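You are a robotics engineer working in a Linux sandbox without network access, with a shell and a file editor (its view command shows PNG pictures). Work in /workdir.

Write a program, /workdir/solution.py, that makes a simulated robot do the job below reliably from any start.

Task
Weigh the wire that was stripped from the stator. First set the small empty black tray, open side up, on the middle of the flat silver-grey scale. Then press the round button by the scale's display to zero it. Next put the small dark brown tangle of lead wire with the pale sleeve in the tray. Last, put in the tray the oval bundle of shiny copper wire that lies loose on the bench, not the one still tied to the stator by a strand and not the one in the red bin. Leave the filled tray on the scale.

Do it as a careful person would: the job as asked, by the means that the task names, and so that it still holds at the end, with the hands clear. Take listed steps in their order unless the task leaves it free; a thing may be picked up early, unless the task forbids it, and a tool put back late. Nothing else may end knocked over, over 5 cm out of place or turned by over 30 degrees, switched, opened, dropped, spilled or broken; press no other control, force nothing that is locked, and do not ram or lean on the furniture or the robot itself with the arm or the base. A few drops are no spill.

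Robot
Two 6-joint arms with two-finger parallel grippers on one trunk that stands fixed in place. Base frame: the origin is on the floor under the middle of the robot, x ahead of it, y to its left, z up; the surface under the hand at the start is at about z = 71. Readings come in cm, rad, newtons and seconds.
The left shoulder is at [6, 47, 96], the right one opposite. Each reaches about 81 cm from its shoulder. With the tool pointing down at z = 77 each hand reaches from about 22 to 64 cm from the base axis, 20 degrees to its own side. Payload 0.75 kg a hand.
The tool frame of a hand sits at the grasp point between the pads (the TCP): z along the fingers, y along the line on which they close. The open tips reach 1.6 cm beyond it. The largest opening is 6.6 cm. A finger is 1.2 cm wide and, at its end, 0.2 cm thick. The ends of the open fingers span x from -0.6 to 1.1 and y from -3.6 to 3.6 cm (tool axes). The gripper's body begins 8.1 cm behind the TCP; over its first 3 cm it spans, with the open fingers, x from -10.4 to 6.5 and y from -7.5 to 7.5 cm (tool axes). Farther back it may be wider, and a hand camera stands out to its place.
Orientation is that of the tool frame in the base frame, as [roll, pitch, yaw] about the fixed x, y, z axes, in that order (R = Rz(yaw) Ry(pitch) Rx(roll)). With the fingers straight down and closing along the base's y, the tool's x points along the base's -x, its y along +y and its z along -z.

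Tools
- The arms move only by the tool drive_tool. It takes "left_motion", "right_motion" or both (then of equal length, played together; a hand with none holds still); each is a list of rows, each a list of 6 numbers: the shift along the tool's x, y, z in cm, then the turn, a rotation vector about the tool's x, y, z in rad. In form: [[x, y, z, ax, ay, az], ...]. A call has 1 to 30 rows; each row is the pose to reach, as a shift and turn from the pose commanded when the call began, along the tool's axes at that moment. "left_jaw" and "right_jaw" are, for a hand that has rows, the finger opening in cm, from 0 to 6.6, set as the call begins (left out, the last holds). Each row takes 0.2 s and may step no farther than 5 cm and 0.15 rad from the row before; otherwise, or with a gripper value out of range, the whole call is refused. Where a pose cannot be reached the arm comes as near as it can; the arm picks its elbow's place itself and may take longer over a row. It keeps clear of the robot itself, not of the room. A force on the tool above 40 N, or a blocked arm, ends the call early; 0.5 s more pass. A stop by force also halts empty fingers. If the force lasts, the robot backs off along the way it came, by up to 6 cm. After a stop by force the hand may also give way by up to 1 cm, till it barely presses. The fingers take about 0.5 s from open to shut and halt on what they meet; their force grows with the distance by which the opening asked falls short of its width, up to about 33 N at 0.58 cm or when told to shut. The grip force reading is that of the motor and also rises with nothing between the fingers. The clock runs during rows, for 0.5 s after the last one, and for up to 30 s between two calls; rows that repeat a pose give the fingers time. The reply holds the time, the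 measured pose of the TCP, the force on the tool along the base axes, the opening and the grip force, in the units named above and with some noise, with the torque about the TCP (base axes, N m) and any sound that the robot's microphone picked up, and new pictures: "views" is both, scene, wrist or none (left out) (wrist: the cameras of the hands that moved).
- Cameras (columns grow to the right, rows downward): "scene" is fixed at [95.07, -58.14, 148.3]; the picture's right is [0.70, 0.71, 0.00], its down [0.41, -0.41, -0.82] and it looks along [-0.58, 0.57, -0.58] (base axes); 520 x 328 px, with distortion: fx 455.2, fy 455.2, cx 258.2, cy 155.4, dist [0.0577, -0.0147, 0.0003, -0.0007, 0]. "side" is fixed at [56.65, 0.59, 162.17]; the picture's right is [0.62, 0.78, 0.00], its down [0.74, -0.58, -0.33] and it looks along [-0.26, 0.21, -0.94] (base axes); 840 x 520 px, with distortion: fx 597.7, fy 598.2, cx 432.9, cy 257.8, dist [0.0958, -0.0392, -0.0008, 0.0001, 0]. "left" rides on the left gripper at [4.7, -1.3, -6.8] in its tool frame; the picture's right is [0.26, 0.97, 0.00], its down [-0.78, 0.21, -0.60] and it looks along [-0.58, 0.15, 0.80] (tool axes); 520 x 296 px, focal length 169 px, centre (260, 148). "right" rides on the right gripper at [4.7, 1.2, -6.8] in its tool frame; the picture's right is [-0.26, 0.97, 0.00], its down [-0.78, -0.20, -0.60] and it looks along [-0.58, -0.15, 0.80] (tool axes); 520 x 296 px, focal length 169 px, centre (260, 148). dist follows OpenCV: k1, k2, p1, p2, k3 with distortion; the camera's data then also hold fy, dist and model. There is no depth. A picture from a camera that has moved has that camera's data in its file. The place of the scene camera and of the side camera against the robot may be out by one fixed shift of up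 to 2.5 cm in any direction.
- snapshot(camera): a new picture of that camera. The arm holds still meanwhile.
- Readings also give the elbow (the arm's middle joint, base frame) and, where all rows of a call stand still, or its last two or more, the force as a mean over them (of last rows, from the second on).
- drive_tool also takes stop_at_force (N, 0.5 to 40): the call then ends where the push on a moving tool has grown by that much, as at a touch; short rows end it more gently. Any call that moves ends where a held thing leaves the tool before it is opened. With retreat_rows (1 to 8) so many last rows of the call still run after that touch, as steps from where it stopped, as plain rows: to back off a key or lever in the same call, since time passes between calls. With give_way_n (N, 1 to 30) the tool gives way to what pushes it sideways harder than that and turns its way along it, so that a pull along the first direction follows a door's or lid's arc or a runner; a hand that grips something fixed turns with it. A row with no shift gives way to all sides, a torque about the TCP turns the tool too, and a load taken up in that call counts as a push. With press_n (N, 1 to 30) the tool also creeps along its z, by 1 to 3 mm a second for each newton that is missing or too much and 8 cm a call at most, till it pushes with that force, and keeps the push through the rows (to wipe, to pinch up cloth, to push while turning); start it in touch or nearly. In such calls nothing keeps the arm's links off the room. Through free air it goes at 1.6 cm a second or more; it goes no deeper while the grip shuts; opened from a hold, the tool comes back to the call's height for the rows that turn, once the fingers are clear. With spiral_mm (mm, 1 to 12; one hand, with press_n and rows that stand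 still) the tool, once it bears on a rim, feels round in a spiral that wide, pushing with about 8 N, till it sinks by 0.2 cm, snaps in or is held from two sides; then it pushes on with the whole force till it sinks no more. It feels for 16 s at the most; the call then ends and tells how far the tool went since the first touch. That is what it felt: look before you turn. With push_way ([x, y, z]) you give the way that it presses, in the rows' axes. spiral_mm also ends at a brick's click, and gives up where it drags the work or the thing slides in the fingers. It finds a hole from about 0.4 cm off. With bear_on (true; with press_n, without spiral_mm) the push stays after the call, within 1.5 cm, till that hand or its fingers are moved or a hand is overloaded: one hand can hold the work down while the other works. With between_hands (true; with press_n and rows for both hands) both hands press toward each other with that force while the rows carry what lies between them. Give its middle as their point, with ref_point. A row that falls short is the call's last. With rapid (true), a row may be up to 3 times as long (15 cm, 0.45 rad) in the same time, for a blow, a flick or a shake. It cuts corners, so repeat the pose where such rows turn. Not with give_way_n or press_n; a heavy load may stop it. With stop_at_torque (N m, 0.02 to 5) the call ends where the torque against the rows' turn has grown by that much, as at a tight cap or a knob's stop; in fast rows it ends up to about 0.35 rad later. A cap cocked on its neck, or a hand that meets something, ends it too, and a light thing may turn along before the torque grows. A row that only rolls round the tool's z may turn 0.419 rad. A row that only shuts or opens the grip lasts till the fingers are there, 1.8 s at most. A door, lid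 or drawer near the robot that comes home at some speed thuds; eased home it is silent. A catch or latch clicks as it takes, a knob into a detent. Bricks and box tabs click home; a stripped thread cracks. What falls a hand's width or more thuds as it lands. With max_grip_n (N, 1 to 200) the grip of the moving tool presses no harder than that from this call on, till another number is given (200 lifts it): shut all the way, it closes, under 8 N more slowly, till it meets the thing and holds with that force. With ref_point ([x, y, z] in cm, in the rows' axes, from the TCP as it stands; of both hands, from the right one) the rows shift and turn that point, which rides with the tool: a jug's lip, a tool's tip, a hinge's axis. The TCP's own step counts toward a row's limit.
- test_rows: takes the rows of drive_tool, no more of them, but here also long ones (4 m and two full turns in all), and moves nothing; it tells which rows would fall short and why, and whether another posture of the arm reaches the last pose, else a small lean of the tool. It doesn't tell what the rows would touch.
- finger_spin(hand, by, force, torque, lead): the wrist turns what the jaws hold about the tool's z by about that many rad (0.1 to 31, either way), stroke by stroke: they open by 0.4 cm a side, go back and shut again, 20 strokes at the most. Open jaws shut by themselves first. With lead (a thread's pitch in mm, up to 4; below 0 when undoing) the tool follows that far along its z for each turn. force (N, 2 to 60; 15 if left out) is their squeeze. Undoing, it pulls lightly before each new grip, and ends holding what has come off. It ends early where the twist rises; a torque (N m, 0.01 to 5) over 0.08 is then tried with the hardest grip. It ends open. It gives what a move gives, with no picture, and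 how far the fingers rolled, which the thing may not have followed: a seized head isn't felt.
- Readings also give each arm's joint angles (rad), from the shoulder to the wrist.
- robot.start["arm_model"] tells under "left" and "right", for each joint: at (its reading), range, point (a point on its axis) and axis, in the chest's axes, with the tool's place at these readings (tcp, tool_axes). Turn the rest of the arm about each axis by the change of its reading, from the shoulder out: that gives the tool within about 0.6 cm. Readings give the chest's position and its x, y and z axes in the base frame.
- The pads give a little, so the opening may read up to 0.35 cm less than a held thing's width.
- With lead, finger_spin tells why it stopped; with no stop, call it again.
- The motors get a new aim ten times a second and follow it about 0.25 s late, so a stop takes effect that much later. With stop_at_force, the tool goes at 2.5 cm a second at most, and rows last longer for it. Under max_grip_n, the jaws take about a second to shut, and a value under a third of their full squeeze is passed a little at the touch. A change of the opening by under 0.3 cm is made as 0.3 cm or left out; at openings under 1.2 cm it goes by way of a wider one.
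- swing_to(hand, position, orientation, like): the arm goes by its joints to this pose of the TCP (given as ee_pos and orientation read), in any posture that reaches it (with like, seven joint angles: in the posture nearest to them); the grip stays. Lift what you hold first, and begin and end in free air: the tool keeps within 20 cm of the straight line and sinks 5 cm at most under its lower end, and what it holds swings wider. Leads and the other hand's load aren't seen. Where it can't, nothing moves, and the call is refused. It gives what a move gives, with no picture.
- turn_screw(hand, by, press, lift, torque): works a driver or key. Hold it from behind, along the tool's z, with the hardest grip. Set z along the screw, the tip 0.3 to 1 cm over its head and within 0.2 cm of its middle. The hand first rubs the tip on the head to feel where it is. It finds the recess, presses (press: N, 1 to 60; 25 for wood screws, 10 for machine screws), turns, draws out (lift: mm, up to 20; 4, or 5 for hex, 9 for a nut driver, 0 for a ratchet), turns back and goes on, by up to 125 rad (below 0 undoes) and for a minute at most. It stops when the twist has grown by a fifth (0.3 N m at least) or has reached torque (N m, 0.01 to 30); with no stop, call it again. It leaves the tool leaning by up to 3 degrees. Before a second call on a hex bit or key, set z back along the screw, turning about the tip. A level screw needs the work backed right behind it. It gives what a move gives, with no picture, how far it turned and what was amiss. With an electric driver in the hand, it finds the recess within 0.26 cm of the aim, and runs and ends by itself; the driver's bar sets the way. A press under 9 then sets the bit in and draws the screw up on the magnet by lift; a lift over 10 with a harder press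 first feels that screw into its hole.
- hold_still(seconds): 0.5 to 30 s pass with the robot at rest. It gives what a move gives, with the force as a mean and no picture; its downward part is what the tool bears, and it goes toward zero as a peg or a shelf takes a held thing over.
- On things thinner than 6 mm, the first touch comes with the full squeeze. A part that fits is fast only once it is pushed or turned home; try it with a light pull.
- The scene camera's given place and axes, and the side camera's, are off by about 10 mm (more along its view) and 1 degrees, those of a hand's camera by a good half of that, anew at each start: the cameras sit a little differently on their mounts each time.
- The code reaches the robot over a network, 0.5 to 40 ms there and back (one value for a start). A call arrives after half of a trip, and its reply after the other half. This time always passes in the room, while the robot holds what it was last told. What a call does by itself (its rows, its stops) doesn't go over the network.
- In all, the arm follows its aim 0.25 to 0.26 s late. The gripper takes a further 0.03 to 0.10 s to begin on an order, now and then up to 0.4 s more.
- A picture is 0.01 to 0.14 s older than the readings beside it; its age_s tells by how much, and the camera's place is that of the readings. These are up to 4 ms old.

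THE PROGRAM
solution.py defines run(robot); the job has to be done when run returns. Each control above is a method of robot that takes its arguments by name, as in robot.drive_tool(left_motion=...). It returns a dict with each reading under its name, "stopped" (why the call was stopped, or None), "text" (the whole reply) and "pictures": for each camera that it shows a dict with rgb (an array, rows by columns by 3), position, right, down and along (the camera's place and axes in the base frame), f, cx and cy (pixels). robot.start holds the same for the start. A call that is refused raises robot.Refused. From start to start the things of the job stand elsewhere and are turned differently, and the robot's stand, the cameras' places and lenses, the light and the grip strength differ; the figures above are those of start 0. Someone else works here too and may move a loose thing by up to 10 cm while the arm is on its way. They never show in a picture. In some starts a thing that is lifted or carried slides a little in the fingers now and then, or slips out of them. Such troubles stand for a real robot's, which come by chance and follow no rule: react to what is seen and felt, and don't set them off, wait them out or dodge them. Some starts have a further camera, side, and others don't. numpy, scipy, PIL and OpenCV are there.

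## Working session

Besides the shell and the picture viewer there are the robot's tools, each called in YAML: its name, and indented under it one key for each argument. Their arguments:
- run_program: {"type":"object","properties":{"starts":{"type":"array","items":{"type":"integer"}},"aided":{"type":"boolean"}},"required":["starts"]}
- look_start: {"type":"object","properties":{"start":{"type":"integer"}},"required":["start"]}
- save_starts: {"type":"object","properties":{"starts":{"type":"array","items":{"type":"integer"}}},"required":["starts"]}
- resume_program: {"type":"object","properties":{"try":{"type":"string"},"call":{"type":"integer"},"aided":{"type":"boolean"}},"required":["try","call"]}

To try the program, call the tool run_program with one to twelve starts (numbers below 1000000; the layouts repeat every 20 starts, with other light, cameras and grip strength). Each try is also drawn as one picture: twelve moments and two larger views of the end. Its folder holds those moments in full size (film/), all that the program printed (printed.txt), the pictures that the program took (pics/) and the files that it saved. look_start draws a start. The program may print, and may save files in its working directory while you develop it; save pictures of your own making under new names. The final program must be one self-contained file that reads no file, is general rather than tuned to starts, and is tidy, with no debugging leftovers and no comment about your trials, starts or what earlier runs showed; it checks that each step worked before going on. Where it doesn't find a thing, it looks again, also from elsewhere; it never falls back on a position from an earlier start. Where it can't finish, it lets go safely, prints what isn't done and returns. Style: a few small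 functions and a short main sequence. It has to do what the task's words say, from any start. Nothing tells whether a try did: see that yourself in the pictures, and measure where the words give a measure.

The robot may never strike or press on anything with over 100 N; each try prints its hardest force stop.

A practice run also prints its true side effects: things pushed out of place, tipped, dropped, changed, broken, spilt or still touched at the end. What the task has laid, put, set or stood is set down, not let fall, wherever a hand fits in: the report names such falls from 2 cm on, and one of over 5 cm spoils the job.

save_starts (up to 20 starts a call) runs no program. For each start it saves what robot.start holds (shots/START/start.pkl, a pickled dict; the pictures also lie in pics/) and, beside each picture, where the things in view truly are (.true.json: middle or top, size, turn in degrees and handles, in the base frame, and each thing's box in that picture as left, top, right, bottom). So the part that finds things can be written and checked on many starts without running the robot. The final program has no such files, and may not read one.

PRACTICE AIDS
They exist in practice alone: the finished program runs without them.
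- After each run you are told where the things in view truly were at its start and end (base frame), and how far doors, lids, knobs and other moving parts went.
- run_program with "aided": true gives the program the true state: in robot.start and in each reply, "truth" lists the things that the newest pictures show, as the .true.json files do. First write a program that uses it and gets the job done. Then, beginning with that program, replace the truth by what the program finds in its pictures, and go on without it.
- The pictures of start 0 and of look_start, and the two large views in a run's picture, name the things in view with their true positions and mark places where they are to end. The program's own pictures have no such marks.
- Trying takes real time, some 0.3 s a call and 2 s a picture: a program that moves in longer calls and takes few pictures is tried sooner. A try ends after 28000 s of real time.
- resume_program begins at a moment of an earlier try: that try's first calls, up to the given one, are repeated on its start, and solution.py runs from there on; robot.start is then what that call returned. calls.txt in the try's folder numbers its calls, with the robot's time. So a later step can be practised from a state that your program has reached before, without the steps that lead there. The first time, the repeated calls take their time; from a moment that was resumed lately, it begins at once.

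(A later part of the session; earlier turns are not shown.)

```bash
cd /workdir; cat dev/p2_motion.py dev/p3_task.py
```

```text
# ---------------------------------------------------------------- the arms

OPEN = 6.6
TIP = np.array([0.42, 0.0, 1.52])  # middle of the fingers' ends, in the tool frame
JOINTS = [0, 1, 3, 4, 5, 6]
FRICTION = np.radians([0.1, 0.95, 0.35, 0.15, 0.15, 0.1])  # how far each joint trails its aim


class Failed(Exception):
    """A step didn't work."""


def pointing(yaw, pitch=0.0, roll=0.0):
    """Tool axes: fingers down and camera toward yaw, rolled about that line, then pitched forward."""
    return turn(UP * yaw) @ np.diag([-1.0, 1.0, -1.0]) @ turn([roll, 0, 0]) @ turn([0, -pitch, 0])


def finger_edges():
    """The outline of the open fingers' ends as the hand's camera sees it, in the tool frame."""
    corners = np.array([[1.44, 4.41, -1], [0.9, 3.4, 1.52], [0.9, 3.27, 1.52],
                        [-0.05, 3.27, 1.52], [-1.76, 3.7, -3.5]])
    pieces = [(a + share * (b - a), b - a, side) for side in (1, -1)
              for a, b in corners[[[0, 1], [2, 3], [3, 4]]] * [1, side, 1] for share in np.linspace(0.15, 0.85, 12)]
    points, tangents, sides = (np.array(part) for part in zip(*pieces))
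    return points, tangents, -sides


def finger_shapes(gap):
    """Points round each finger, in the tool frame."""
    sections = [(-0.05, 0.9, 0.15, 1.52), (-0.9, 1.45, 1.2, -1), (-1.8, 2.0, 3.3, -3.5), (-2.6, 2.4, 4.3, -6)]
    shape = np.array([(x, gap / 2 + y, z) for *xs, thick, z in sections for x in xs for y in (0, thick)])
    return shape, shape * [1, -1, 1]


BODY = np.vstack([lattice((-3.5, 0, 3.5), np.linspace(-7.5, 7.5, 7), (-8, -11, -14)),  # slide of the fingers
                  lattice((-7, -10.4), (-3.3, 0, 3.3), (-8, -11, -14)),  # plate
                  lattice([6.5], (-3, 0, 3), (-6, -9, -12)),  # camera
                  lattice((-3.5, 3.5), (-3.5, 3.5), (-17, -20, -23))])  # wrist


class Hand:
    """One arm. Its poses are (position, rotation) pairs in the scale's frame."""

    def __init__(self, robot, side):
        self.robot, self.side, self.reply = robot, side, robot.start
        model, chest = robot.start["arm_model"][side], np.array(robot.start["chest position"])
        self.zero, self.limits, points, self.axes = (np.array(model[key])[JOINTS]
                                                     for key in ("at", "range", "point", "axis"))
        self.points, self.tcp, self.tool = points + chest, model["tcp"] + chest, np.transpose(model["tool_axes"])
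        self.shoulder = self.points[1]
        self.limits += [0.08, -0.08]
        self.limits[[2, 4], 0] = 0.3  # elbow and wrist stay bent
        self.shift, self.twist = np.zeros(3), np.eye(3)  # from the pose that is read to the true one
        self.mount = None  # from the camera's given place on the hand to the true one, once that is known
        self.joints, self.lag = self.reading("joint angles")[JOINTS], np.zeros(6)  # what it was last aimed at

    def reading(self, name):
        return np.array(self.reply[f"{self.side}_{name}"])

    def read_pose(self):
        return self.reading("ee_pos"), Rotation.from_euler("xyz", self.reading("orientation")).as_matrix()

    def pose(self):
        position, rotation = self.read_pose()
        return position + self.shift, self.twist @ rotation

    def effort(self, goal):
        """A cost for going and turning to a pose."""
        position, rotation = self.pose()
        return apart(position, goal[0]) / 50 + np.linalg.norm(turn_between(rotation, goal[1])) / 4

    def forward(self, joints):
        """Position, rotation and Jacobian of the tool at these joint angles, as they would be read."""
        rotation, offset, axes, points = np.eye(3), np.zeros(3), [], []
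        for axis, point, angle in zip(self.axes, self.points, joints - self.zero):
            axes.append(rotation @ axis)
            points.append(rotation @ point + offset)
            rotation = rotation @ turn(axis * angle)
            offset = points[-1] - rotation @ point
        position = rotation @ self.tcp + offset
        return position, rotation @ self.tool, np.hstack([np.cross(axes, position - points), axes]).T

    def solve(self, pose, joints=None):
        """Joint angles for a pose, and whether they reach it."""
        position, rotation = pose[0] - self.shift, self.twist.T @ pose[1]
        if joints is None:
            joints = np.array([0, 0, 1.6, 0, 1.5, 0.0])
            joints[0] = self.axes[0, 2] * np.arctan2(*(position - self.shoulder)[1::-1])
            joints[5] = np.sign(self.axes[5, 2]) * turn_between(self.forward(joints)[1], rotation)[2]
        for _ in range(25):
            here, axes, jacobian = self.forward(joints)
            error = np.r_[(position - here) / 30, turn_between(axes, rotation)]
            if abs(error).max() < 1e-4:
                return joints, True
            jacobian[:3] /= 30
            step = np.linalg.solve(jacobian.T @ jacobian + 1e-4 * np.eye(6), jacobian.T @ error)
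            joints = np.clip(joints + step / max(1, abs(step).max() / 0.4), *self.limits.T)
        return joints, False

    def line(self, goal, bow=(0, 0, 0), pace=4.5):
        """Poses on the way to the goal, easing in and out and swerving by bow. The wrist turns where it has room."""
        position, rotation, jacobian = self.forward(self.joints)
        position, rotation = position + self.shift, self.twist @ rotation
        yaw = jacobian[5] @ (self.solve(goal)[0] - self.joints)
        tilt = turn_between(turn(UP * yaw) @ rotation, goal[1])
        length = np.linalg.norm(goal[0] - position) + 2 * np.linalg.norm(bow)
        count = int(1.6 * max(length / pace, np.linalg.norm(tilt + UP * yaw) / 0.13)) + 1
        return [(position + t * (goal[0] - position) + (1 - (2 * t - 1) ** 4) * np.array(bow),
                 turn(t * tilt) @ turn(UP * yaw * t) @ rotation)
                for t in 0.5 - 0.5 * np.cos(np.pi * np.arange(1, count + 1) / count)]

    def drive(self, rows, **options):
        try:
            self.reply = self.robot.drive_tool(**{f"{self.side}_motion": np.array(rows).tolist()}, **options)
            trouble = self.reply["stopped"]
        except self.robot.Refused as refusal:
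            trouble = str(refusal)
        if trouble:
            self.joints, self.lag = self.reading("joint angles")[JOINTS], np.zeros(6)
            raise Failed(trouble)

    def follow(self, poses, touching=False):
        """Drive through the poses, aiming each joint ahead by what its friction holds it back."""
        for first in range(0, len(poses), 29):
            origin, axes, _ = self.forward(self.joints + self.lag)
            rows = [np.zeros(6)]
            for pose in poses[first:first + 29]:
                before, self.joints = self.joints, self.solve(pose, self.joints)[0]
                change = self.joints - before
                self.lag = np.where(abs(change) > 6e-4, FRICTION * np.sign(change), self.lag)
                position, rotation, _ = self.forward(self.joints + self.lag)
                step = np.r_[(position - origin) @ axes, turn_between(axes, rotation) @ axes] - rows[-1]
                rows.append(rows[-1] + step / max(1, np.linalg.norm(step[:3]) / 4.9, np.linalg.norm(step[3:]) / 0.148))
            self.drive(rows[1:] + rows[-1:])
        if not touching:  # in free air, the next move makes up for what this one missed
            self.joints = self.reading("joint angles")[JOINTS]

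    def move(self, goal, within=1.0):
        """Go straight to a pose in free air, and correct a miss."""
        for _ in range(3):
            if np.linalg.norm(goal[0] - self.pose()[0]) > within:
                self.follow(self.line(goal, pace=2))

    def touch(self, goal):
        """Go gently to a pose at which the hand may bear on something."""
        self.follow(self.line(goal, pace=1), touching=True)

    def grip(self, gap):
        self.drive(np.zeros((5, 6)), **{f"{self.side}_jaw": float(min(gap, OPEN))})

    def view(self):
        """A picture in the tool frame."""
        position, rotation = self.read_pose()
        view = View(self.robot.snapshot(camera=self.side)["pictures"][self.side])
        view = view.moved(rotation.T, position, np.zeros(3))
        return view if self.mount is None else view.nudged(self.mount, view.eye)

    def look(self):
        """A picture in the scale's frame, without the fingers."""
        view = self.view()
        for finger in finger_shapes(self.reading("finger_gap")):
            view = view.without(np.vstack([finger + shift for shift in 0.25 * np.vstack([np.eye(3), -np.eye(3)])]))
        position, rotation = self.pose()
        return view.moved(rotation, np.zeros(3), position)

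    def calibrate_camera(self):
        """Find how the camera sits on the hand from where it sees the open fingers. Returns whether that is known."""
        if self.mount is None:
            view, spread = self.view(), [0.6, 0.6, 0.6, 0.008, 0.008, 0.008]
            fits = [snap(view, finger_edges(), view.eye, spread, (first, 12, 6, 3, 2)) for first in (12, 20, 30)]
            change, share = max(fits, key=lambda fit: fit[1])
            self.mount = change if share > 0.85 else None
        return self.mount is not None

    def calibrate(self, view, true_view):
        """Correct the hand's pose by as much as its camera was off."""
        rotation, position = true_view.axes.T @ view.axes, self.pose()[0]
        self.shift = self.shift + rotation @ (position - view.eye) + true_view.eye - position
        self.twist = rotation @ self.twist


# ---------------------------------------------------------------- planning

def box(half_x, half_y, height, middle=(0, 0, 0)):
    return lattice((-half_x, half_x), (-half_y, half_y), (0, height)) + middle


def ovoid(half_x, half_y, height):
    ring = np.array([(half_x * np.cos(a), half_y * np.sin(a), 0) for a in np.arange(12) * np.pi / 6])
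    return np.vstack([0.5 * ring, ring + UP * height / 2, 0.5 * ring + UP * height])


SHAPES = {  # each thing's convex parts, and the room to leave round them
    "bench": ([box(200, 200, -9)], 0.2),
    "plinth": ([box(18, 62, 13)], 3.0),
    "scale": ([box(11, 8.5, -1.8)], 1.0),
    "tray": ([box(WALL / 2, TRAY[1], TRAY[2], (side * (TRAY[0] - WALL / 2), 0, 0)) for side in (1, -1)]
             + [box(TRAY[0], WALL / 2, TRAY[2], (0, side * (TRAY[1] - WALL / 2), 0)) for side in (1, -1)], 1.2),
    "stator": ([np.vstack([box(9.1, 3.8, 8, 4 * UP), box(5.3, 5.6, 16.1)])], 3.0),
    "tangle": ([ovoid(2.4, 1.2, 2.3)], 1.2),
    "bundle": ([ovoid(5.05, 2.5, 4.6)], 1.2)}
FIND = {"scale": find_scale, "stator": find_stator, "tray": find_tray, "tangle": find_tangle, "bundle": find_bundle}

# How a thing is taken: its width in the grip, the opening before, the height of the fingertips over its foot, where
# the hand looks from (in its own axes, from the foot's middle) and how high over the scale the thing is carried.
Hold = collections.namedtuple("Hold", "width opening tips hover lift")
HOLDS = {"tray": Hold(WALL, 3.6, 1.1, (3, 0, -20), 2.2),
         "tangle": Hold(2.4, 5.0, 0.4, (0, 0, -11), 5.1),
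         "bundle": Hold(5.0, OPEN, 0.9, (2, 0, -13), 5.1)}


def offset(pose, step):
    """A tool pose shifted along its own axes."""
    return pose[0] + pose[1] @ step, pose[1]


def raised(pose, height):
    return pose[0] + UP * height, pose[1]


def along_with(pose, old, new):
    """Where a tool pose goes when the thing that it holds goes from old to new."""
    rotation = turn(UP * (new[3] - old[3]))
    return rotation @ (pose[0] - old[:3]) + new[:3], rotation @ pose[1]


def within(points, pose, half_size):
    return np.all(abs((points - pose[:3]) @ turn(UP * pose[3]))[..., :2] < half_size[:2])


def turned(angle, period=np.pi):
    """The angle's distance from the nearest multiple of the period."""
    return (angle + period / 2) % period - period / 2


def body(name, pose):
    return placed(np.vstack(SHAPES[name][0]), pose)


def cargo(name, thing, pick):
    """Points round a thing, in the frame of the tool that takes it."""
    return (body(name, thing) - pick[0]) @ pick[1]


def hand_shape(gap, held=()):
    return np.vstack([BODY, *finger_shapes(gap), *held])


def hover(name, thing, pick):
    return offset((thing[:3], pick[1]), HOLDS[name].hover)


def grips(name, thing):
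    """Ways to take a thing, as (cost, tool pose): the tray by the middle of a wall, wire across its length."""
    if name == "tray":
        ways = [(spot, yaw + flip, 0, 0) for flip in (0, np.pi) for side in (1, -1) for spot, yaw in
                (((0, side * (TRAY[1] - WALL / 2), 2), 0), ((side * (TRAY[0] - WALL / 2), 0, 2), np.pi / 2))]
    else:
        ways = [((0, 0, HOLDS[name].width / 2), flip, askew, roll)
                for flip, askew, roll in lattice((0, np.pi), (-0.3, 0, 0.3), (-0.4, -0.2, 0, 0.2, 0.4))]
    for (spot, yaw, askew, roll), pitch in itertools.product(ways, (-0.25, 0, 0.25, 0.5, 0.75)):
        rotation, middle = pointing(thing[3] + yaw + askew, pitch, roll), placed(spot, thing)
        lowest = 0.2 + abs(rotation[2, :2]) @ [0.5, HOLDS[name].opening / 2 - 0.5]
        tip = middle + rotation[:, 2] * (thing[2] + max(HOLDS[name].tips, lowest) - middle[2]) / rotation[2, 2]
        yield (pitch / 0.5) ** 2 + (roll / 0.25) ** 2 + (askew / 0.25) ** 2, (tip - rotation @ TIP, rotation)


def spots(name, things):
    """Places to set a thing down, as (cost, pose). The tangle goes to a corner, so that the bundle fits beside it."""
    if name == "tray":
        pan = placed(PAN, things["scale"])
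        return [(0.3 * (k % 2 == 0), np.array([*pan, things["scale"][3] + k * np.pi / 2])) for k in range(4)]
    places = lattice((-3.6, 3.6), (-2.8, 2.8)) if name == "tangle" else lattice((-2, -1, 0, 1, 2), (-1.3, 0, 1.3))
    return [(0, np.array([*placed((x, y, WALL), things["tray"]), things["tray"][3] + k * np.pi / 4]))
            for x, y in places for k in range(8)]


class Bench:
    """The hands, the fixed cameras and what is known of the things."""

    def __init__(self, robot):
        self.robot, self.hands = robot, [Hand(robot, side) for side in ("left", "right")]
        pictures = robot.start["pictures"]
        self.cameras = {camera: View(pictures[camera]) for camera in ("scene", "side") if camera in pictures}
        self.things = {"bench": np.array([0, 0, BENCH, 0]), "plinth": np.array([0, 0, BENCH, 0])}

    def ranked(self, options, shape, ignore=None, extra=0.0):
        """The options (cost, hand, poses) within reach, best first. It costs to bring the shape near things."""
        solids = [(ConvexHull(placed(part, pose)).equations, SHAPES[name][1] + extra)
                  for name, pose in self.things.items() if name != ignore for part in SHAPES[name][0]]
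        costed = []
        for cost, hand, poses in options:
            points = np.vstack([shape @ rotation.T + position for position, rotation in poses])
            for planes, room in solids:
                clear = (points @ planes[:, :3].T + planes[:, 3]).max(axis=1).min()
                cost += 2 * max(room - clear, 0) ** 2 + 20 * max(-clear, 0)
            costed.append((cost, hand, poses))
        for cost, hand, poses in sorted(costed, key=lambda option: option[0]):
            if all(hand.solve(pose)[1] for pose in poses):
                yield cost, hand, poses

    def best(self, options, shape, hands=None):
        """The hand and the poses of the best option (cost, poses), or None."""
        options = [(cost + hand.effort(poses[0]), hand, poses)
                   for cost, poses in options for hand in hands or self.hands]
        return next((option[1:] for option in self.ranked(options, shape)), None)

    def plan(self, name, thing):
        """The hand, the grip and the pose for letting go that suit each other best, or None."""
        hold, least, best = HOLDS[name], np.inf, None
        picks = [(cost + hand.effort(pick), hand, [pick, hover(name, thing, pick)])
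                 for cost, pick in grips(name, thing) for hand in self.hands]
        for cost, hand, (pick, _) in itertools.islice(self.ranked(picks, hand_shape(hold.opening), name), 60):
            if cost >= least:
                break
            places = [(cost + extra, along_with(pick, thing, spot)) for extra, spot in spots(name, self.things)]
            places = [(total, hand, [place, raised(place, 5)]) for total, place in places]
            shape = hand_shape(hold.width + 1.2, () if name == "tray" else cargo(name, thing, pick))
            for total, _, (place, _) in itertools.islice(self.ranked(places, shape, name), 1):
                if total < least:
                    least, best = total, (hand, pick, place)
        return best

    def travel(self, hand, goal, held=()):
        """Go to a pose by the lowest way that is clear."""
        sideways = np.cross(UP, goal[0] - hand.pose()[0])
        sideways /= np.linalg.norm(sideways) + 1e-6
        bows = [side * sideways + up * UP for side in (0, -5, 5, -10, 10) for up in (0, 2, 5, 9, 14, 20)]
        options = [(np.linalg.norm(bow * [0.15, 0.15, 0.4]), hand, hand.line(goal, bow)) for bow in bows]
        ways = self.ranked(options, hand_shape(hand.reading("finger_gap"), held), extra=0.4)
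        hand.follow(next(ways, options[0])[2])

    def park(self, *hands):
        for hand in hands:
            home = np.array([hand.shoulder[0] + 27, 0.95 * hand.shoulder[1], BENCH + 31]) + hand.shift
            if np.linalg.norm(hand.pose()[0] - home) > 4:
                self.travel(hand, (home, pointing(0)))

    def look_from(self, hand, pose):
        """Bring a hand to a pose, with the other one out of its way, and take a picture."""
        self.park(*(other for other in self.hands if other is not hand))
        self.travel(hand, pose)
        if hand.reading("finger_gap") < OPEN - 0.5:
            hand.grip(OPEN)
        return hand.look()

    def look_at(self, point, hands=None):
        """A hand's picture of the place round a point, or None if that is out of reach."""
        options = [(4 * pitch, [offset((point[:3], pointing(yaw, pitch)), (7, 0, -23))])
                   for yaw, pitch in lattice(np.arange(12) * np.pi / 6, (0, 0.25, 0.5))]
        best = self.best(options, hand_shape(OPEN), hands)
        return best and self.look_from(best[0], *best[1])

    def picture(self, camera):
        view = View(self.robot.snapshot(camera=camera)["pictures"][camera])
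        view.eye, view.axes = self.cameras[camera].eye, self.cameras[camera].axes
        return view

    def support(self, name, place):
        """The height of what a thing at this place lies on. The scale's own pose is that of its deck."""
        if name in ("tangle", "bundle") and "tray" in self.things and within(place[:3], self.things["tray"], TRAY):
            return self.things["tray"][2] + WALL
        return DECK if name == "scale" or within(place[:3], self.things["scale"], (11, 8.5)) else BENCH

    def find(self, name, view, middle, reach):
        """The pose of a thing that a picture shows within reach of the middle, or None."""
        if view is None:
            return None
        if name == "tangle" and "stator" in self.things:
            view = view.without(body("stator", self.things["stator"]))
        height = self.support(name, middle) if np.max(reach) < 15 or name == "scale" else BENCH
        pose = FIND[name](view, np.array([*middle[:2], height]), reach)
        if pose is not None and self.support(name, pose) != height:
            pose = FIND[name](view, np.array([*pose[:2], self.support(name, pose)]), 6)
        return pose

    def sightings(self, name):
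        """Where a thing may be: as it was last seen, as the fixed cameras see it now, then as the hands do."""
        last = self.things.get(name)
        if last is not None:
            yield last
        self.park(*self.hands)
        middles = sorted(lattice((33, 49), range(-30, 60, 20), [BENCH]),
                         key=lambda middle: apart(middle, ZONE[0] if last is None else last))
        for pose in itertools.chain((self.find(name, self.picture(camera), *ZONE) for camera in self.cameras),
                                    (self.find(name, self.look_at(middle), middle, 18) for middle in middles)):
            if pose is not None:
                yield pose
        raise Failed(f"the {name} wasn't found")


# ---------------------------------------------------------------- the job

def calibrate(bench, hand):
    """Learn how a hand and its camera truly stand, from pictures of its fingers and of the scale."""
    scale = bench.things["scale"]
    for shift in (0, 0, 0), (-3, -4, 1), (-3, 4, 1), (3, 0, 2):
        if bench.look_at(scale[:3] + shift, [hand]) and hand.calibrate_camera():
            view = hand.look()
            true_view = registered(view, scale, [2, 2, 2, 0.06, 0.06, 0.05])
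            if true_view:
                hand.calibrate(view, true_view)
                return
    raise Failed(f"the {hand.side} hand's camera couldn't be calibrated")


def survey(bench):
    """Find the scale, calibrate the hands and the fixed cameras against it, and find the other things."""
    for hand in bench.hands:
        hand.calibrate_camera()
    bench.things.pop("scale", None)
    scale = bench.things["scale"] = next(bench.sightings("scale"))
    for hand in bench.hands[::-1]:
        calibrate(bench, hand)
    bench.things["plinth"][:2] = bench.hands[0].shift[:2]
    bench.park(*bench.hands)
    for camera in bench.cameras:
        view = bench.picture(camera)
        view = bench.cameras[camera] = registered(view, scale, [2, 2, 2, 0.015, 0.015, 0.05]) or view
        for name in FIND:
            pose = None if name in bench.things else bench.find(name, view, *ZONE)
            if pose is not None:
                bench.things[name] = pose
    for pose in bench.sightings("stator"):
        pose = bench.find("stator", bench.look_at(pose[:3] + 12 * UP), pose, 10)
        if pose is not None:
            bench.things["stator"] = pose
            return


def approach(bench, name):
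    """Hover over a thing till it is seen where it was expected. Returns the plan for it."""
    for expected in bench.sightings(name):
        for _ in range(4):
            plan = bench.plan(name, expected)
            if plan is None:
                break
            hand, pick, place = plan
            bench.things[name] = expected
            pose = bench.find(name, bench.look_from(hand, hover(name, expected, pick)), expected, 10)
            if pose is None:
                break
            pose[3] = expected[3] + turned(pose[3] - expected[3])
            bench.things[name] = pose
            if apart(pose, expected) < 2 and abs(pose[3] - expected[3]) < 0.4:
                return hand, along_with(pick, expected, pose), place
            expected = pose


def holds(hand, name):
    return 0.3 * HOLDS[name].width < hand.reading("finger_gap") < HOLDS[name].width + 1.5


def set_down(bench, hand, pose, height, held):
    above = raised(pose, height - pose[0][2])
    bench.travel(hand, above, held)
    hand.move(above, within=0.3)
    hand.touch(raised(pose, -0.1))


def let_go(bench, hand, name, thing, pick):
    """Note where the thing that was taken with this grip should be now, open the fingers a little and rise."""
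    position, rotation = hand.pose()
    rotation = rotation @ pick[1].T
    place, yaw = rotation @ (thing[:3] - pick[0]) + position, np.arctan2(rotation[1, 0], rotation[0, 0])
    bench.things[name] = np.array([*place[:2], bench.support(name, place), thing[3] + yaw])
    hand.grip(max(hand.reading("finger_gap") + 1.2, 2))
    hand.move(raised(hand.pose(), 7), within=2)


def carry(bench, name, hand, pick, place):
    """Take a thing and set it down at its place. If that is hindered, it goes back to where it lay."""
    thing = bench.things[name]
    held, height = cargo(name, thing, pick), pick[0][2] - thing[2] + DECK + HOLDS[name].lift
    hand.grip(HOLDS[name].opening)
    hand.move(offset(pick, (0, 0, -5)), within=0.4)
    try:
        hand.touch(pick)
        hand.grip(0)
        if not holds(hand, name):
            raise Failed(f"the grip missed the {name}")
        del bench.things[name]
        hand.move(raised(pick, height - pick[0][2]))
        set_down(bench, hand, place, height, held)
    except Failed:
        if name not in bench.things and holds(hand, name):
            set_down(bench, hand, pick, height, held)
        raise
    finally:
        let_go(bench, hand, name, thing, pick)


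def inspect(bench):
    """Look at the scale from above and note where the things on it are. Returns the names of those seen."""
    pan = placed(PAN, bench.things["scale"])
    view = bench.look_at(pan)
    scale = bench.find("scale", view, pan, 12)
    if scale is not None and apart(scale, bench.things["scale"]) > 2.5:
        bench.things["scale"] = scale
    seen = []
    for name in HOLDS:
        pose = bench.find(name, view, pan, 10 if name == "tray" else 6)
        if pose is not None and apart(pose, bench.things.get(name, pose)) < 5:
            bench.things[name] = pose
            seen.append(name)
    if "tray" not in seen:
        approach(bench, "tray")
    return seen + ["tray"]


def in_place(things, name, slack=0.0):
    """Whether the tray stands square on the middle of the scale, or the wire lies inside the tray."""
    if name == "tray":
        return (apart(things["tray"], placed(PAN, things["scale"])) < 1.5 + slack
                and abs(turned(things["tray"][3] - things["scale"][3], np.pi / 2)) < 0.2 + 0.2 * slack)
    return within(0.8 * body(name, things[name]) + 0.2 * things[name][:3], things["tray"], TRAY + slack)


def put(bench, name):
    """Bring a thing to its place, and see that it is there."""
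    plan = approach(bench, name)
    if not in_place(bench.things, name):
        carry(bench, name, *plan)
        if name not in inspect(bench) or not in_place(bench.things, name):
            raise Failed(f"the {name} isn't seen at its place")


def keep(bench, *names):
    """Put back whichever of these things has been seen to leave its place."""
    for name in names:
        if not in_place(bench.things, name, slack=1):
            put(bench, name)


def view_display(bench, hand, pose):
    """A close picture of the scale's display and button, by which the hand is calibrated anew."""
    view = bench.look_from(hand, pose).without(placed(box(*TRAY) * [1.04, 1.04, 1.1], bench.things["tray"]))
    true_view = aligned(view, bench.things["scale"], [0.7, 0.7, 0.7, 0.02, 0.02, 0.02])
    if true_view is None:
        inspect(bench)
        raise Failed("the scale's button isn't seen")
    hand.calibrate(view, true_view)
    return true_view


def tare(bench):
    """Press the scale's button with the shut fingers till the display shows zero."""
    keep(bench, "tray")
    scale = bench.things["scale"]
    options = []
    for yaw, pitch in lattice(np.arange(-3, 4) * 0.3, (0, 0.25, 0.5)):
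        press = offset((placed(BUTTON, scale), pointing(scale[3] + yaw, pitch)), -TIP)
        options.append(((pitch / 0.25) ** 2 + yaw ** 2, [press, offset(press, (0, 0, -8))]))
    best = bench.best(options, hand_shape(0))
    if best is None:
        raise Failed("the scale's button is out of reach")
    hand, (press, above) = best
    view_display(bench, hand, above)
    for depth in 0.9, 1.3:
        hand.grip(0)
        hand.move(raised(press, 2), within=0.25)
        hand.touch(raised(press, -depth))
        hand.move(above)
        if shows_zero(view_display(bench, hand, above), scale):
            return
    raise Failed("the display doesn't show zero")


def persist(what, step, *arguments):
    """Try a step up to five times. Returns whether it worked."""
    for _ in range(5):
        try:
            step(*arguments)
            return True
        except Failed as trouble:
            print(f"Trouble with '{what}': {trouble}")
    return False


def run(robot):
    bench = Bench(robot)
    steps = [("find the scale and the stator", survey, bench),
             ("set the tray on the scale", put, bench, "tray"),
             ("zero the scale", tare, bench),
             ("put the tangle in the tray", put, bench, "tangle"),
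             ("put the bundle in the tray", put, bench, "bundle"),
             ("leave the filled tray on the scale", keep, bench, *HOLDS)]
    while steps and persist(*steps[0]):
        del steps[0]
    persist("clear the hands", bench.park, *bench.hands)
    print("Not done: " + "; ".join(step[0] for step in steps) if steps else "Done.")
```

```bash
cd /workdir; cat dev/wrap.py; cat dev/mk.sh; ls runs | tail -20; ls; cat runs/013_start562/out.txt | head -120
```

```text
# ---- development wrapper
import pickle as _pk, time as _tm, traceback as _tb, sys as _sys
np.set_printoptions(precision=2, suppress=True, linewidth=200)
_LOG = []; _B = []; _TR = {}; _OUT = []; _print = print
def print(*a):
    t = ' '.join(map(str, a)); _OUT.append(t)
    if _sys._getframe(1).f_code.co_name[0] not in '_<' and not t.startswith(('   ', 'things', 'Traceback')): _print(t)
def _pack(v):
    d = dict(v.__dict__); c = d.pop("colour"); d["hid"] = np.packbits(np.isnan(c[..., 0]))
    d["rgb"] = np.clip(np.rint(np.exp(np.nan_to_num(c)) - 10), 0, 255).astype(np.uint8); return d
def _who(n=2):
    f = _sys._getframe(n); out = []
    while f and f.f_code.co_name not in ("run", "_run"):
        if not f.f_code.co_name.startswith(("_", "<")): out.append(f.f_code.co_name)
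        f = f.f_back
    return "/".join(out[::-1])
class _Proxy:
    def __init__(s, r): s._r = r; s.start = r.start; s.Refused = r.Refused; s.n = 0; s.note(r.start)
    def note(s, rep):
        for t in rep.get("truth") or []:
            o = _TR.get(t["name"])
            if o and "centre" in t and (np.linalg.norm(np.subtract(o["centre"], t["centre"])) > 0.3) and t["name"] in ("small tray", "lead wire tangle", "finished copper bundle", "scrap scale", "nearly stripped stator"):
                print("   TRUTH", t["name"], t["centre"], t.get("yaw"), t.get("tilt"))
            _TR[t["name"]] = t
    def __getattr__(s, k):
        def call(**kw):
            rep = getattr(s._r, k)(**kw); s.n += 1; s.note(rep)
            if rep.get("stopped") or rep.get("heard"): print("   #%d" % s.n, "STOP", rep.get("stopped"), "HEARD", rep.get("heard"))
            _LOG.append(dict(kind="call", n=s.n, name=k, kw=kw, reply={a: b for a, b in rep.items() if a != "pictures"}))
            return rep
        return call
def _wrap(cls, name, after):
    old = getattr(cls, name)
    def _new(self, *a, **k):
        r = old(self, *a, **k); after(self, r, *a, **k); return r
    setattr(cls, name, _new)
def _keep(tag, v, h=None):
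    _LOG.append(dict(kind="view", tag=tag, who=_who(3), view=_pack(v), things=copy.deepcopy(_B[0].things), truth=dict(_TR), n=_B[0].robot.n,
                     hand=h and dict(pose=h.pose(), shift=h.shift, twist=h.twist, gap=float(h.reading("finger_gap")))))
def _ran(h, r, poses, touching=False):
    p, R = h.pose()
    print("#%d" % h.robot.n, "t%.0f" % h.reply["time_s"], h.side[0], _who(3), len(poses), "to", poses[-1][0], "err", p - poses[-1][0], "deg", np.degrees(turn_between(poses[-1][1], R)).round(1), "F", h.reading("force"), "gap", h.reading("finger_gap"))
_wrap(Hand, "follow", _ran)
_wrap(Hand, "look", lambda h, v: _keep(h.side, v, h))
_wrap(Hand, "grip", lambda h, r, g: print("#%d" % h.robot.n, "grip", round(float(g), 2), "->", h.reading("finger_gap"), h.reading("grasp_force")))
_wrap(Hand, "calibrate_camera", lambda h, r: print("camera", h.side, r, h.mount))
_wrap(Hand, "calibrate", lambda h, r, *a: print("calibrated", h.side, h.shift, np.degrees(turn_between(np.eye(3), h.twist))))
_wrap(Bench, "picture", lambda b, v, c: _keep(c, v))
_wrap(Bench, "find", lambda b, r, n, *a: print("find", n, _who(3), None if r is None else np.r_[r[:3], np.degrees(r[3])]))
_wrap(Bench, "plan", lambda b, r, n, *a: print("plan None") if r is None else print("plan", n, r[0].side, "pick", r[1][0], "z", r[1][1][:, 2], "x", r[1][1][:, 0], "place", r[2][0], "z", r[2][1][:, 2], "x", r[2][1][:, 0]))
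_wrap(Bench, "__init__", lambda b, r, *a: _B.append(b))
_run = run
def run(robot):
    _LOG.clear(); _OUT.clear(); _B.clear(); _TR.clear(); t0 = _tm.process_time()
    try: _run(_Proxy(robot))
    except Exception: print(_tb.format_exc()); _print("CRASH", _tb.format_exc()[-200:])
    finally:
        print("things", {k: np.r_[v[:3], np.degrees(v[3])] for k, v in _B[0].things.items() if v is not None}, "cpu", round(_tm.process_time() - t0, 1))
        open("out.txt", "w").write("\n".join(_OUT) + "\n")
        _pk.dump(_LOG, open("log.pkl", "wb"))
#!/bin/bash
cd /workdir
if [ "$1" = final ]; then cat dev/p1_vision.py dev/p2_motion.py dev/p3_task.py > solution.py
else cat dev/p1_vision.py dev/p2_motion.py dev/p3_task.py dev/wrap.py > solution.py; fi
python -c "import solution" && wc -l solution.py
011_start244
011_start265
011_start288
011_start309
011_start330
011_start351
011_start372
011_start393
011_start414
012_start414
013_start435
013_start456
013_start477
013_start498
013_start519
013_start520
013_start541
013_start562
013_start586
013_start607
dev
pics
runs
shots
solution.py
start0
camera left True [-0.14 -0.37 -0.54  0.01  0.01  0.  ]
camera right True [-0.43 -0.6   0.19  0.    0.    0.01]
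#3 t3 l persist/survey/sightings/park/travel 10 to [ 33.01  44.65 102.  ] err [-0.13 -0.04  0.07] deg [-0.8 -0.1 -0. ] F [14.  -1.8  3.1] gap 6.6
#4 t6 r persist/survey/sightings/park/travel 12 to [ 33.01 -44.65 102.  ] err [-0.03 -0.03 -0.11] deg [0.5 0.3 0. ] F [14.4  2.7  5.3] gap 6.6
find scale persist/survey/sightings [40.32  3.77 72.8  -0.41]
#6 t11 r persist/survey/calibrate/look_at/look_from/travel 17 to [34.25  0.27 95.8 ] err [ 0.25 -0.19 -0.8 ] deg [-1.   0.  -0.1] F [-18.2 -31.2  -7.8] gap 6.6
camera right True [-0.43 -0.6   0.19  0.    0.    0.01]
calibrated right [-0.97  0.88  0.37] [ 3.05  0.46 -5.35]
#9 t15 r persist/survey/calibrate/look_at/look_from/park/travel 17 to [ 32.04 -43.77 102.37] err [-0.18 -0.04  0.01] deg [ 1.  -0.3  0. ] F [14.6  2.6  5. ] gap 6.6
#10 t19 l persist/survey/calibrate/look_at/look_from/travel 15 to [33.32  3.77 95.8 ] err [ 0.15  0.18 -1.07] deg [1.5 0.2 0.1] F [-13.2  21.3  -5.8] gap 6.6
camera left True [-0.14 -0.37 -0.54  0.01  0.01  0.  ]
calibrated left [-0.42  0.61  0.32] [1.22 1.44 1.32]
#13 t23 l persist/survey/park/travel 15 to [ 32.59  45.26 102.32] err [-0.08  0.01  0.06] deg [-1.4 -0.5 -0. ] F [ 4.  -1.5 -4.1] gap 6.6
find stator persist/survey [ 27.4  26.4  71.  132. ]
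find tray persist/survey [ 36.93 -19.84  71.    13.05]
find tangle persist/survey [45.   40.94 71.   50.08]
find bundle persist/survey [ 42.13  23.32  71.   100.8 ]
#16 t27 l persist/survey/look_at/look_from/travel 9 to [ 20.4  26.4 106. ] err [ 0.04  0.05 -0.48] deg [ 0.9  0.3 -0.1] F [-5.5  9.5 -8.4] gap 6.6
find stator persist/survey [ 28.  27.  71. 126.]
plan tray right pick [ 38.89 -25.86  73.47] z [-0.24 -0.06 -0.97] x [-0.94 -0.22  0.25] place [35.8   3.25 75.27] z [ 0.    0.25 -0.97] x [0.01 0.97 0.25]
#18 t30 l persist/put/approach/look_from/park/travel 9 to [ 32.59  45.26 102.32] err [-0.07 -0.07 -0.17] deg [-0.6  0.8  0.1] F [-11.6  -0.6  -6. ] gap 6.6
#19 t32 r persist/put/approach/look_from/travel 10 to [ 38.92 -19.38  91.12] err [ 0.01 -0.18 -0.51] deg [-0.6  0.5 -0.2] F [-16.4 -13.2  -2.7] gap 6.6
find tray persist/put/approach [ 36.29 -19.44  71.    12.82]
#21 grip 3.6 -> 3.59 0.1
#22 t37 r persist/put/carry/move 11 to [ 39.43 -25.19  78.31] err [0.12 0.29 0.14] deg [0.1 0.  0.1] F [3.7 3.  6.2] gap 3.59
#23 t40 r persist/put/carry/touch 9 to [ 38.23 -25.47  73.47] err [ 0.11 -0.08  0.07] deg [0.1 0.1 0.2] F [4.3 2.3 6. ] gap 3.59
   TRUTH small tray [37.4, -20.1, 72.5] -168.0 0
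#24 grip 0.0 -> 0.36 32.4
   TRUTH small tray [37.1, -20.3, 75.6] -168.0 3
#25 t43 r persist/put/carry/move 4 to [ 38.23 -25.47  77.47] err [-0.25 -0.23 -0.56] deg [-0.5  0.4 -0.1] F [ 11.8   6.4 -11.8] gap 0.34
   TRUTH small tray [43.0, 2.8, 76.4] 89.0 1
#26 t49 r persist/put/carry/set_down/travel 23 to [35.8   3.25 77.47] err [ 0.18 -0.22  0.14] deg [-0.8 -0.6 -0.1] F [-14.2 -21.3   2.3] gap 0.34
   TRUTH small tray [42.7, 3.0, 76.2] 89.0 2
#27 t50 r persist/put/carry/set_down/move 1 to [35.8   3.25 77.47] err [-0.11 -0.02 -0.03] deg [-0.   0.3 -0.1] F [-1.5 -0.8  4.6] gap 0.34
   TRUTH small tray [42.9, 3.0, 74.3] 89.0 0
#28 t51 r persist/put/carry/set_down/touch 4 to [35.8   3.25 75.17] err [ 0.01 -0.11  0.2 ] deg [-0.   0.2  0.1] F [ -9.5 -12.8   7.5] gap 0.34
#29 grip 2.0 -> 2.03 0.1
#30 t55 r persist/put/carry/let_go/move 6 to [35.87  3.16 82.14] err [ 0.07 -0.22 -0.73] deg [-0.3  0.4 -0. ] F [-3.  -3.5 -9.7] gap 2.03
   #31 STOP stopped in row 28 (right hand): the force on the tool passed its limit at 40 N (the readings are from after the stop); the commanded pose is now the measured one HEARD None
Trouble with 'set the tray on the scale': stopped in row 28 (right hand): the force on the tool passed its limit at 40 N (the readings are from after the stop); the commanded pose is now the measured one
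plan tray right pick [42.34 -3.64 75.48] z [ 0.25 -0.   -0.97] x [-0.97  0.   -0.25] place [42.32 -3.55 75.48] z [ 0.25 -0.   -0.97] x [-0.97  0.01 -0.25]
   #32 STOP stopped in row 4 (right hand): the force on the tool passed its limit at 40 N (the readings are from after the stop); the commanded pose is now the measured one HEARD None
Trouble with 'set the tray on the scale': stopped in row 4 (right hand): the force on the tool passed its limit at 40 N (the readings are from after the stop); the commanded pose is now the measured one
plan tray right pick [42.34 -3.64 75.48] z [ 0.25 -0.   -0.97] x [-0.97  0.   -0.25] place [42.32 -3.55 75.48] z [ 0.25 -0.   -0.97] x [-0.97  0.01 -0.25]
#33 t66 r persist/put/approach/look_from/travel 7 to [34.26  3.7  91.44] err [-0.07 -0.26 -0.54] deg [-0.4  0.4  0. ] F [14.8 30.5  1.5] gap 2.03
#34 grip 6.6 -> 6.55 0.0
find tray persist/put/approach [42.27  3.25 72.8  88.58]
#36 t70 r persist/tare/view_display/look_from/travel 4 to [32.1  -1.67 82.57] err [-0.16  0.02 -0.16] deg [-0.2  0.1 -0. ] F [ 6.5 11.3  1.8] gap 6.55
calibrated right [-0.97  1.16  0.25] [ 2.74  0.63 -5.84]
#38 grip 0.0 -> 0.0 25.9
#39 t74 r persist/tare/move 5 to [32.1  -1.67 76.57] err [0.12 0.21 0.56] deg [ 0.6 -0.1 -0. ] F [0.8 2.3 4.8] gap 0.0
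#40 t74 r persist/tare/move 1 to [32.1  -1.67 76.57] err [ 0.05  0.   -0.01] deg [ 0.2 -0.2  0.4] F [3.2 4.  4.9] gap 0.0
   #41 STOP None HEARD click
#41 t76 r persist/tare/touch 5 to [32.1  -1.67 73.67] err [ 0.01 -0.09  0.82] deg [-0.1 -0.2  0.4] F [-11.1 -21.2  17.8] gap 0.0
#42 t79 r persist/tare/move 8 to [32.1  -1.67 82.57] err [-0.25 -0.2  -0.75] deg [-0.8  0.5  0. ] F [-1.1 -3.  -8.8] gap 0.0
#43 t80 r persist/tare/view_display/look_from/travel 1 to [32.1  -1.67 82.57] err [-0.02 -0.08  0.04] deg [-0.2  0.3 -0.1] F [-2.  -1.8 -9.5] gap 0.0
#44 grip 6.6 -> 6.6 0.0
calibrated right [-0.96  1.1   0.23] [ 2.83  0.7  -5.87]
plan tangle left pick [45.37 41.38 72.77] z [-0.16 -0.19 -0.97] x [-0.62 -0.74  0.25] place [39.95  6.5  74.95] z [-0.17  0.18 -0.97] x [-0.67  0.7   0.25]
#46 t87 r persist/put/approach/look_from/park/travel 17 to [ 32.05 -43.55 102.23] err [-0.14 -0.28 -0.15] deg [ 1.9 -0.6 -0. ] F [ 0.7  1.  -9. ] gap 6.6
#47 t90 l persist/put/approach/look_from/travel 12 to [46.74 43.02 81.66] err [ 0.14 -0.16  0.27] deg [-0.5 -0.3 -0. ] F [-15.8  -0.1   2.6] gap 6.6
find tangle persist/put/approach [  44.44   42.08   71.   -147.3 ]
#49 grip 5.0 -> 4.99 0.0
#50 t94 l persist/put/carry/move 4 to [45.97 43.06 77.61] err [ 0.1   0.16 -0.01] deg [ 0.1 -0.   0.1] F [3.4 0.5 4.6] gap 4.99
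#51 t96 l persist/put/carry/touch 9 to [44.93 42.4  72.77] err [ 0.08 -0.08  0.15] deg [ 0.2 -0.2  0.1] F [8.7 0.9 9. ] gap 5.02
   TRUTH lead wire tangle [44.4, 42.3, 72.2] 33.0 0
#52 grip 0.0 -> 2.08 33.0
   TRUTH lead wire tangle [44.8, 41.4, 78.9] 33.0 2
#53 t100 l persist/put/carry/move 6 to [44.93 42.4  79.67] err [ 0.02 -0.1  -0.08] deg [ 0.2 -0.3 -0.3] F [ 3.4  0.1 -8.5] gap 2.08
   TRUTH lead wire tangle [40.2, 6.9, 78.0] -46.0 1
#54 t104 l persist/put/carry/set_down/travel 17 to [39.95  6.5  79.67] err [ 0.12  0.44 -0.55] deg [ 1.1 -0.  -0. ] F [ 19.4 -23.   -3.4] gap 2.08
   TRUTH lead wire tangle [39.9, 6.7, 78.1] -46.0 1
#55 t106 l persist/put/carry/set_down/move 1 to [39.95  6.5  79.67] err [-0.19  0.23 -0.49] deg [0.7 0.6 0.1] F [ 15.5 -16.3  -6.1] gap 2.08
   TRUTH lead wire tangle [40.1, 6.5, 78.4] -46.0 2
#56 t106 l persist/put/carry/set_down/move 1 to [39.95  6.5  79.67] err [-0.08 -0.02 -0.11] deg [ 0.  0. -0.] F [ 8.2 -8.7 -6.1] gap 2.08
   TRUTH lead wire tangle [40.2, 6.2, 74.5] -46.0 3
#57 t109 l persist/put/carry/set_down/touch 8 to [39.95  6.5  74.85] err [ 0.11 -0.28  0.74] deg [-0.6 -0.4  0. ] F [-17.   19.6   6.2] gap 2.08
#58 grip 3.28 -> 3.28 0.0
#59 t113 l persist/put/carry/let_go/move 7 to [40.07  6.22 82.59] err [ 0.01 -0.09  0.06] deg [-0.1 -0.1 -0.1] F [-3.4  4.5 -7.4] gap 3.28
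#60 t115 l persist/put/inspect/look_at/look_from/travel 5 to [38.61  9.82 95.8 ] err [-0.01  0.05  0.45] deg [-0.2 -0.4  0.2] F [ 13.5 -16.2   0.4] gap 3.28
#61 grip 6.6 -> 6.58 0.0
find scale persist/put/inspect [40.18  3.63 72.8  -0.65]
find tray persist/put/inspect [42.11  3.6  72.8  88.59]
find tangle persist/put/inspect [ 39.17   7.22  73.18 133.06]
find bundle persist/put/inspect None
plan bundle left pick [42.29 22.87 73.67] z [-0.42  0.17 -0.89] x [-0.09  0.97  0.23] place [42.54  1.66 75.85] z [-0.26 -0.37 -0.89] x [-0.97  0.12  0.23]
#63 t120 l persist/put/approach/look_from/travel 8 to [47.38 23.02 83.06] err [-0.14 -0.33  0.08] deg [-0.6  0.2 -0.2] F [-26.4  14.4   0.5] gap 6.58
find bundle persist/put/approach [41.65 23.27 71.   99.18]
#65 grip 6.6 -> 6.58 0.1
#66 t124 l persist/put/carry/move 5 to [43.86 21.89 78.13] err [ 0.05  0.3  -0.29] deg [0.1 0.3 0.2] F [ 22.5 -13.6  -7.9] gap 6.58
#67 t125 l persist/put/carry/move 1 to [43.86 21.89 78.13] err [-0.04 -0.08 -0.1 ] deg [ 0.2 -0.1  0.2] F [-2.9  1.9 -7.7] gap 6.58
#68 t127 l persist/put/carry/touch 8 to [41.8  22.81 73.67] err [ 0.16 -0.26  0.52] deg [-0.5 -0.4  0. ] F [ 5.9 -3.1  3.9] gap 6.58
   TRUTH finished copper bundle [42.0, 22.6, 73.4] 99.0 8
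#69 grip 0.0 -> 5.07 32.7
   TRUTH finished copper bundle [41.7, 22.8, 79.7] 98.0 7
#70 t131 l persist/put/carry/move 6 to [41.8  22.81 80.57] err [-0.18 -0.08 -0.13] deg [-0.2  0.2 -0.4] F [-3.4  1.8 -9.3] gap 5.07
   TRUTH finished copper bundle [42.7, 1.1, 80.0] 178.0 6
#71 t135 l persist/put/carry/set_down/travel 18 to [42.54  1.66 80.57] err [0.27 0.21 0.19] deg [ 0.5 -0.4  0. ] F [-20.7  19.4   3. ] gap 5.07
   TRUTH finished copper bundle [42.5, 0.8, 79.9] 178.0 5
#72 t136 l persist/put/carry/set_down/move 1 to [42.54  1.66 80.57] err [0.09 0.   0.05] deg [ 0.1 -0.3  0.1] F [ 6.1 -5.7  2.7] gap 5.07
   TRUTH finished copper bundle [42.4, 0.5, 75.5] 178.0 5
#73 t139 l persist/put/carry/set_down/touch 8 to [42.54  1.66 75.75] err [-0.06 -0.31  0.5 ] deg [-0.7 -0.2  0.1] F [-17.9  16.5   9.4] gap 5.07
   TRUTH small tray [42.9, 3.3, 74.3] 89.0 0
   TRUTH lead wire tangle [40.2, 6.5, 74.4] -45.0 1
   TRUTH finished copper bundle [42.3, 0.9, 75.5] 178.0 3
#74 grip 6.27 -> 6.24 0.0
   TRUTH lead wire tangle [40.1, 6.8, 74.4] -47.0 0
#75 t143 l persist/put/carry/let_go/move 7 to [42.52  1.14 83.33] err [-0.08 -0.04 -0.34] deg [ 0.1 -0.  -0.1] F [ 8.  -7.1 -7.3] gap 6.27
#76 t145 l persist/put/inspect/look_at/look_from/travel 6 to [35.11  3.76 95.8 ] err [0.08 0.07 0.19] deg [0.1 0.1 0.4] F [-1.2  4.1 -8.8] gap 6.27
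find scale persist/put/inspect [ 40.43   3.75  72.8  359.23]
find tray persist/put/inspect [42.27  3.95 72.8  88.8 ]
find tangle persist/put/inspect [ 39.21   7.62  73.18 136.62]
find bundle persist/put/inspect [ 41.9    1.45  73.18 174.23]
#78 t149 l persist/park/travel 15 to [ 32.59  45.26 102.32] err [0.03 0.09 0.08] deg [-2.  -0.7 -0.2] F [13.7 -2.2  3.3] gap 6.27
Done.
things {'bench': array([ 0.,  0., 71.,  0.]), 'plinth': array([-0.42,  0.61, 71.  ,  0.  ]), 'scale': array([40.32,  3.77, 72.8 , -0.41]), 'stator': array([ 28.,  27.,  71., 126.]), 'tray': array([42.27,  3.95, 72.8 , 88.8 ]), 'tangle': array([ 39.21,   7.62,  73.18, 136.62]), 'bundle': array([ 41.9 ,   1.45,  73.18, 174.23])} cpu 9.4
```

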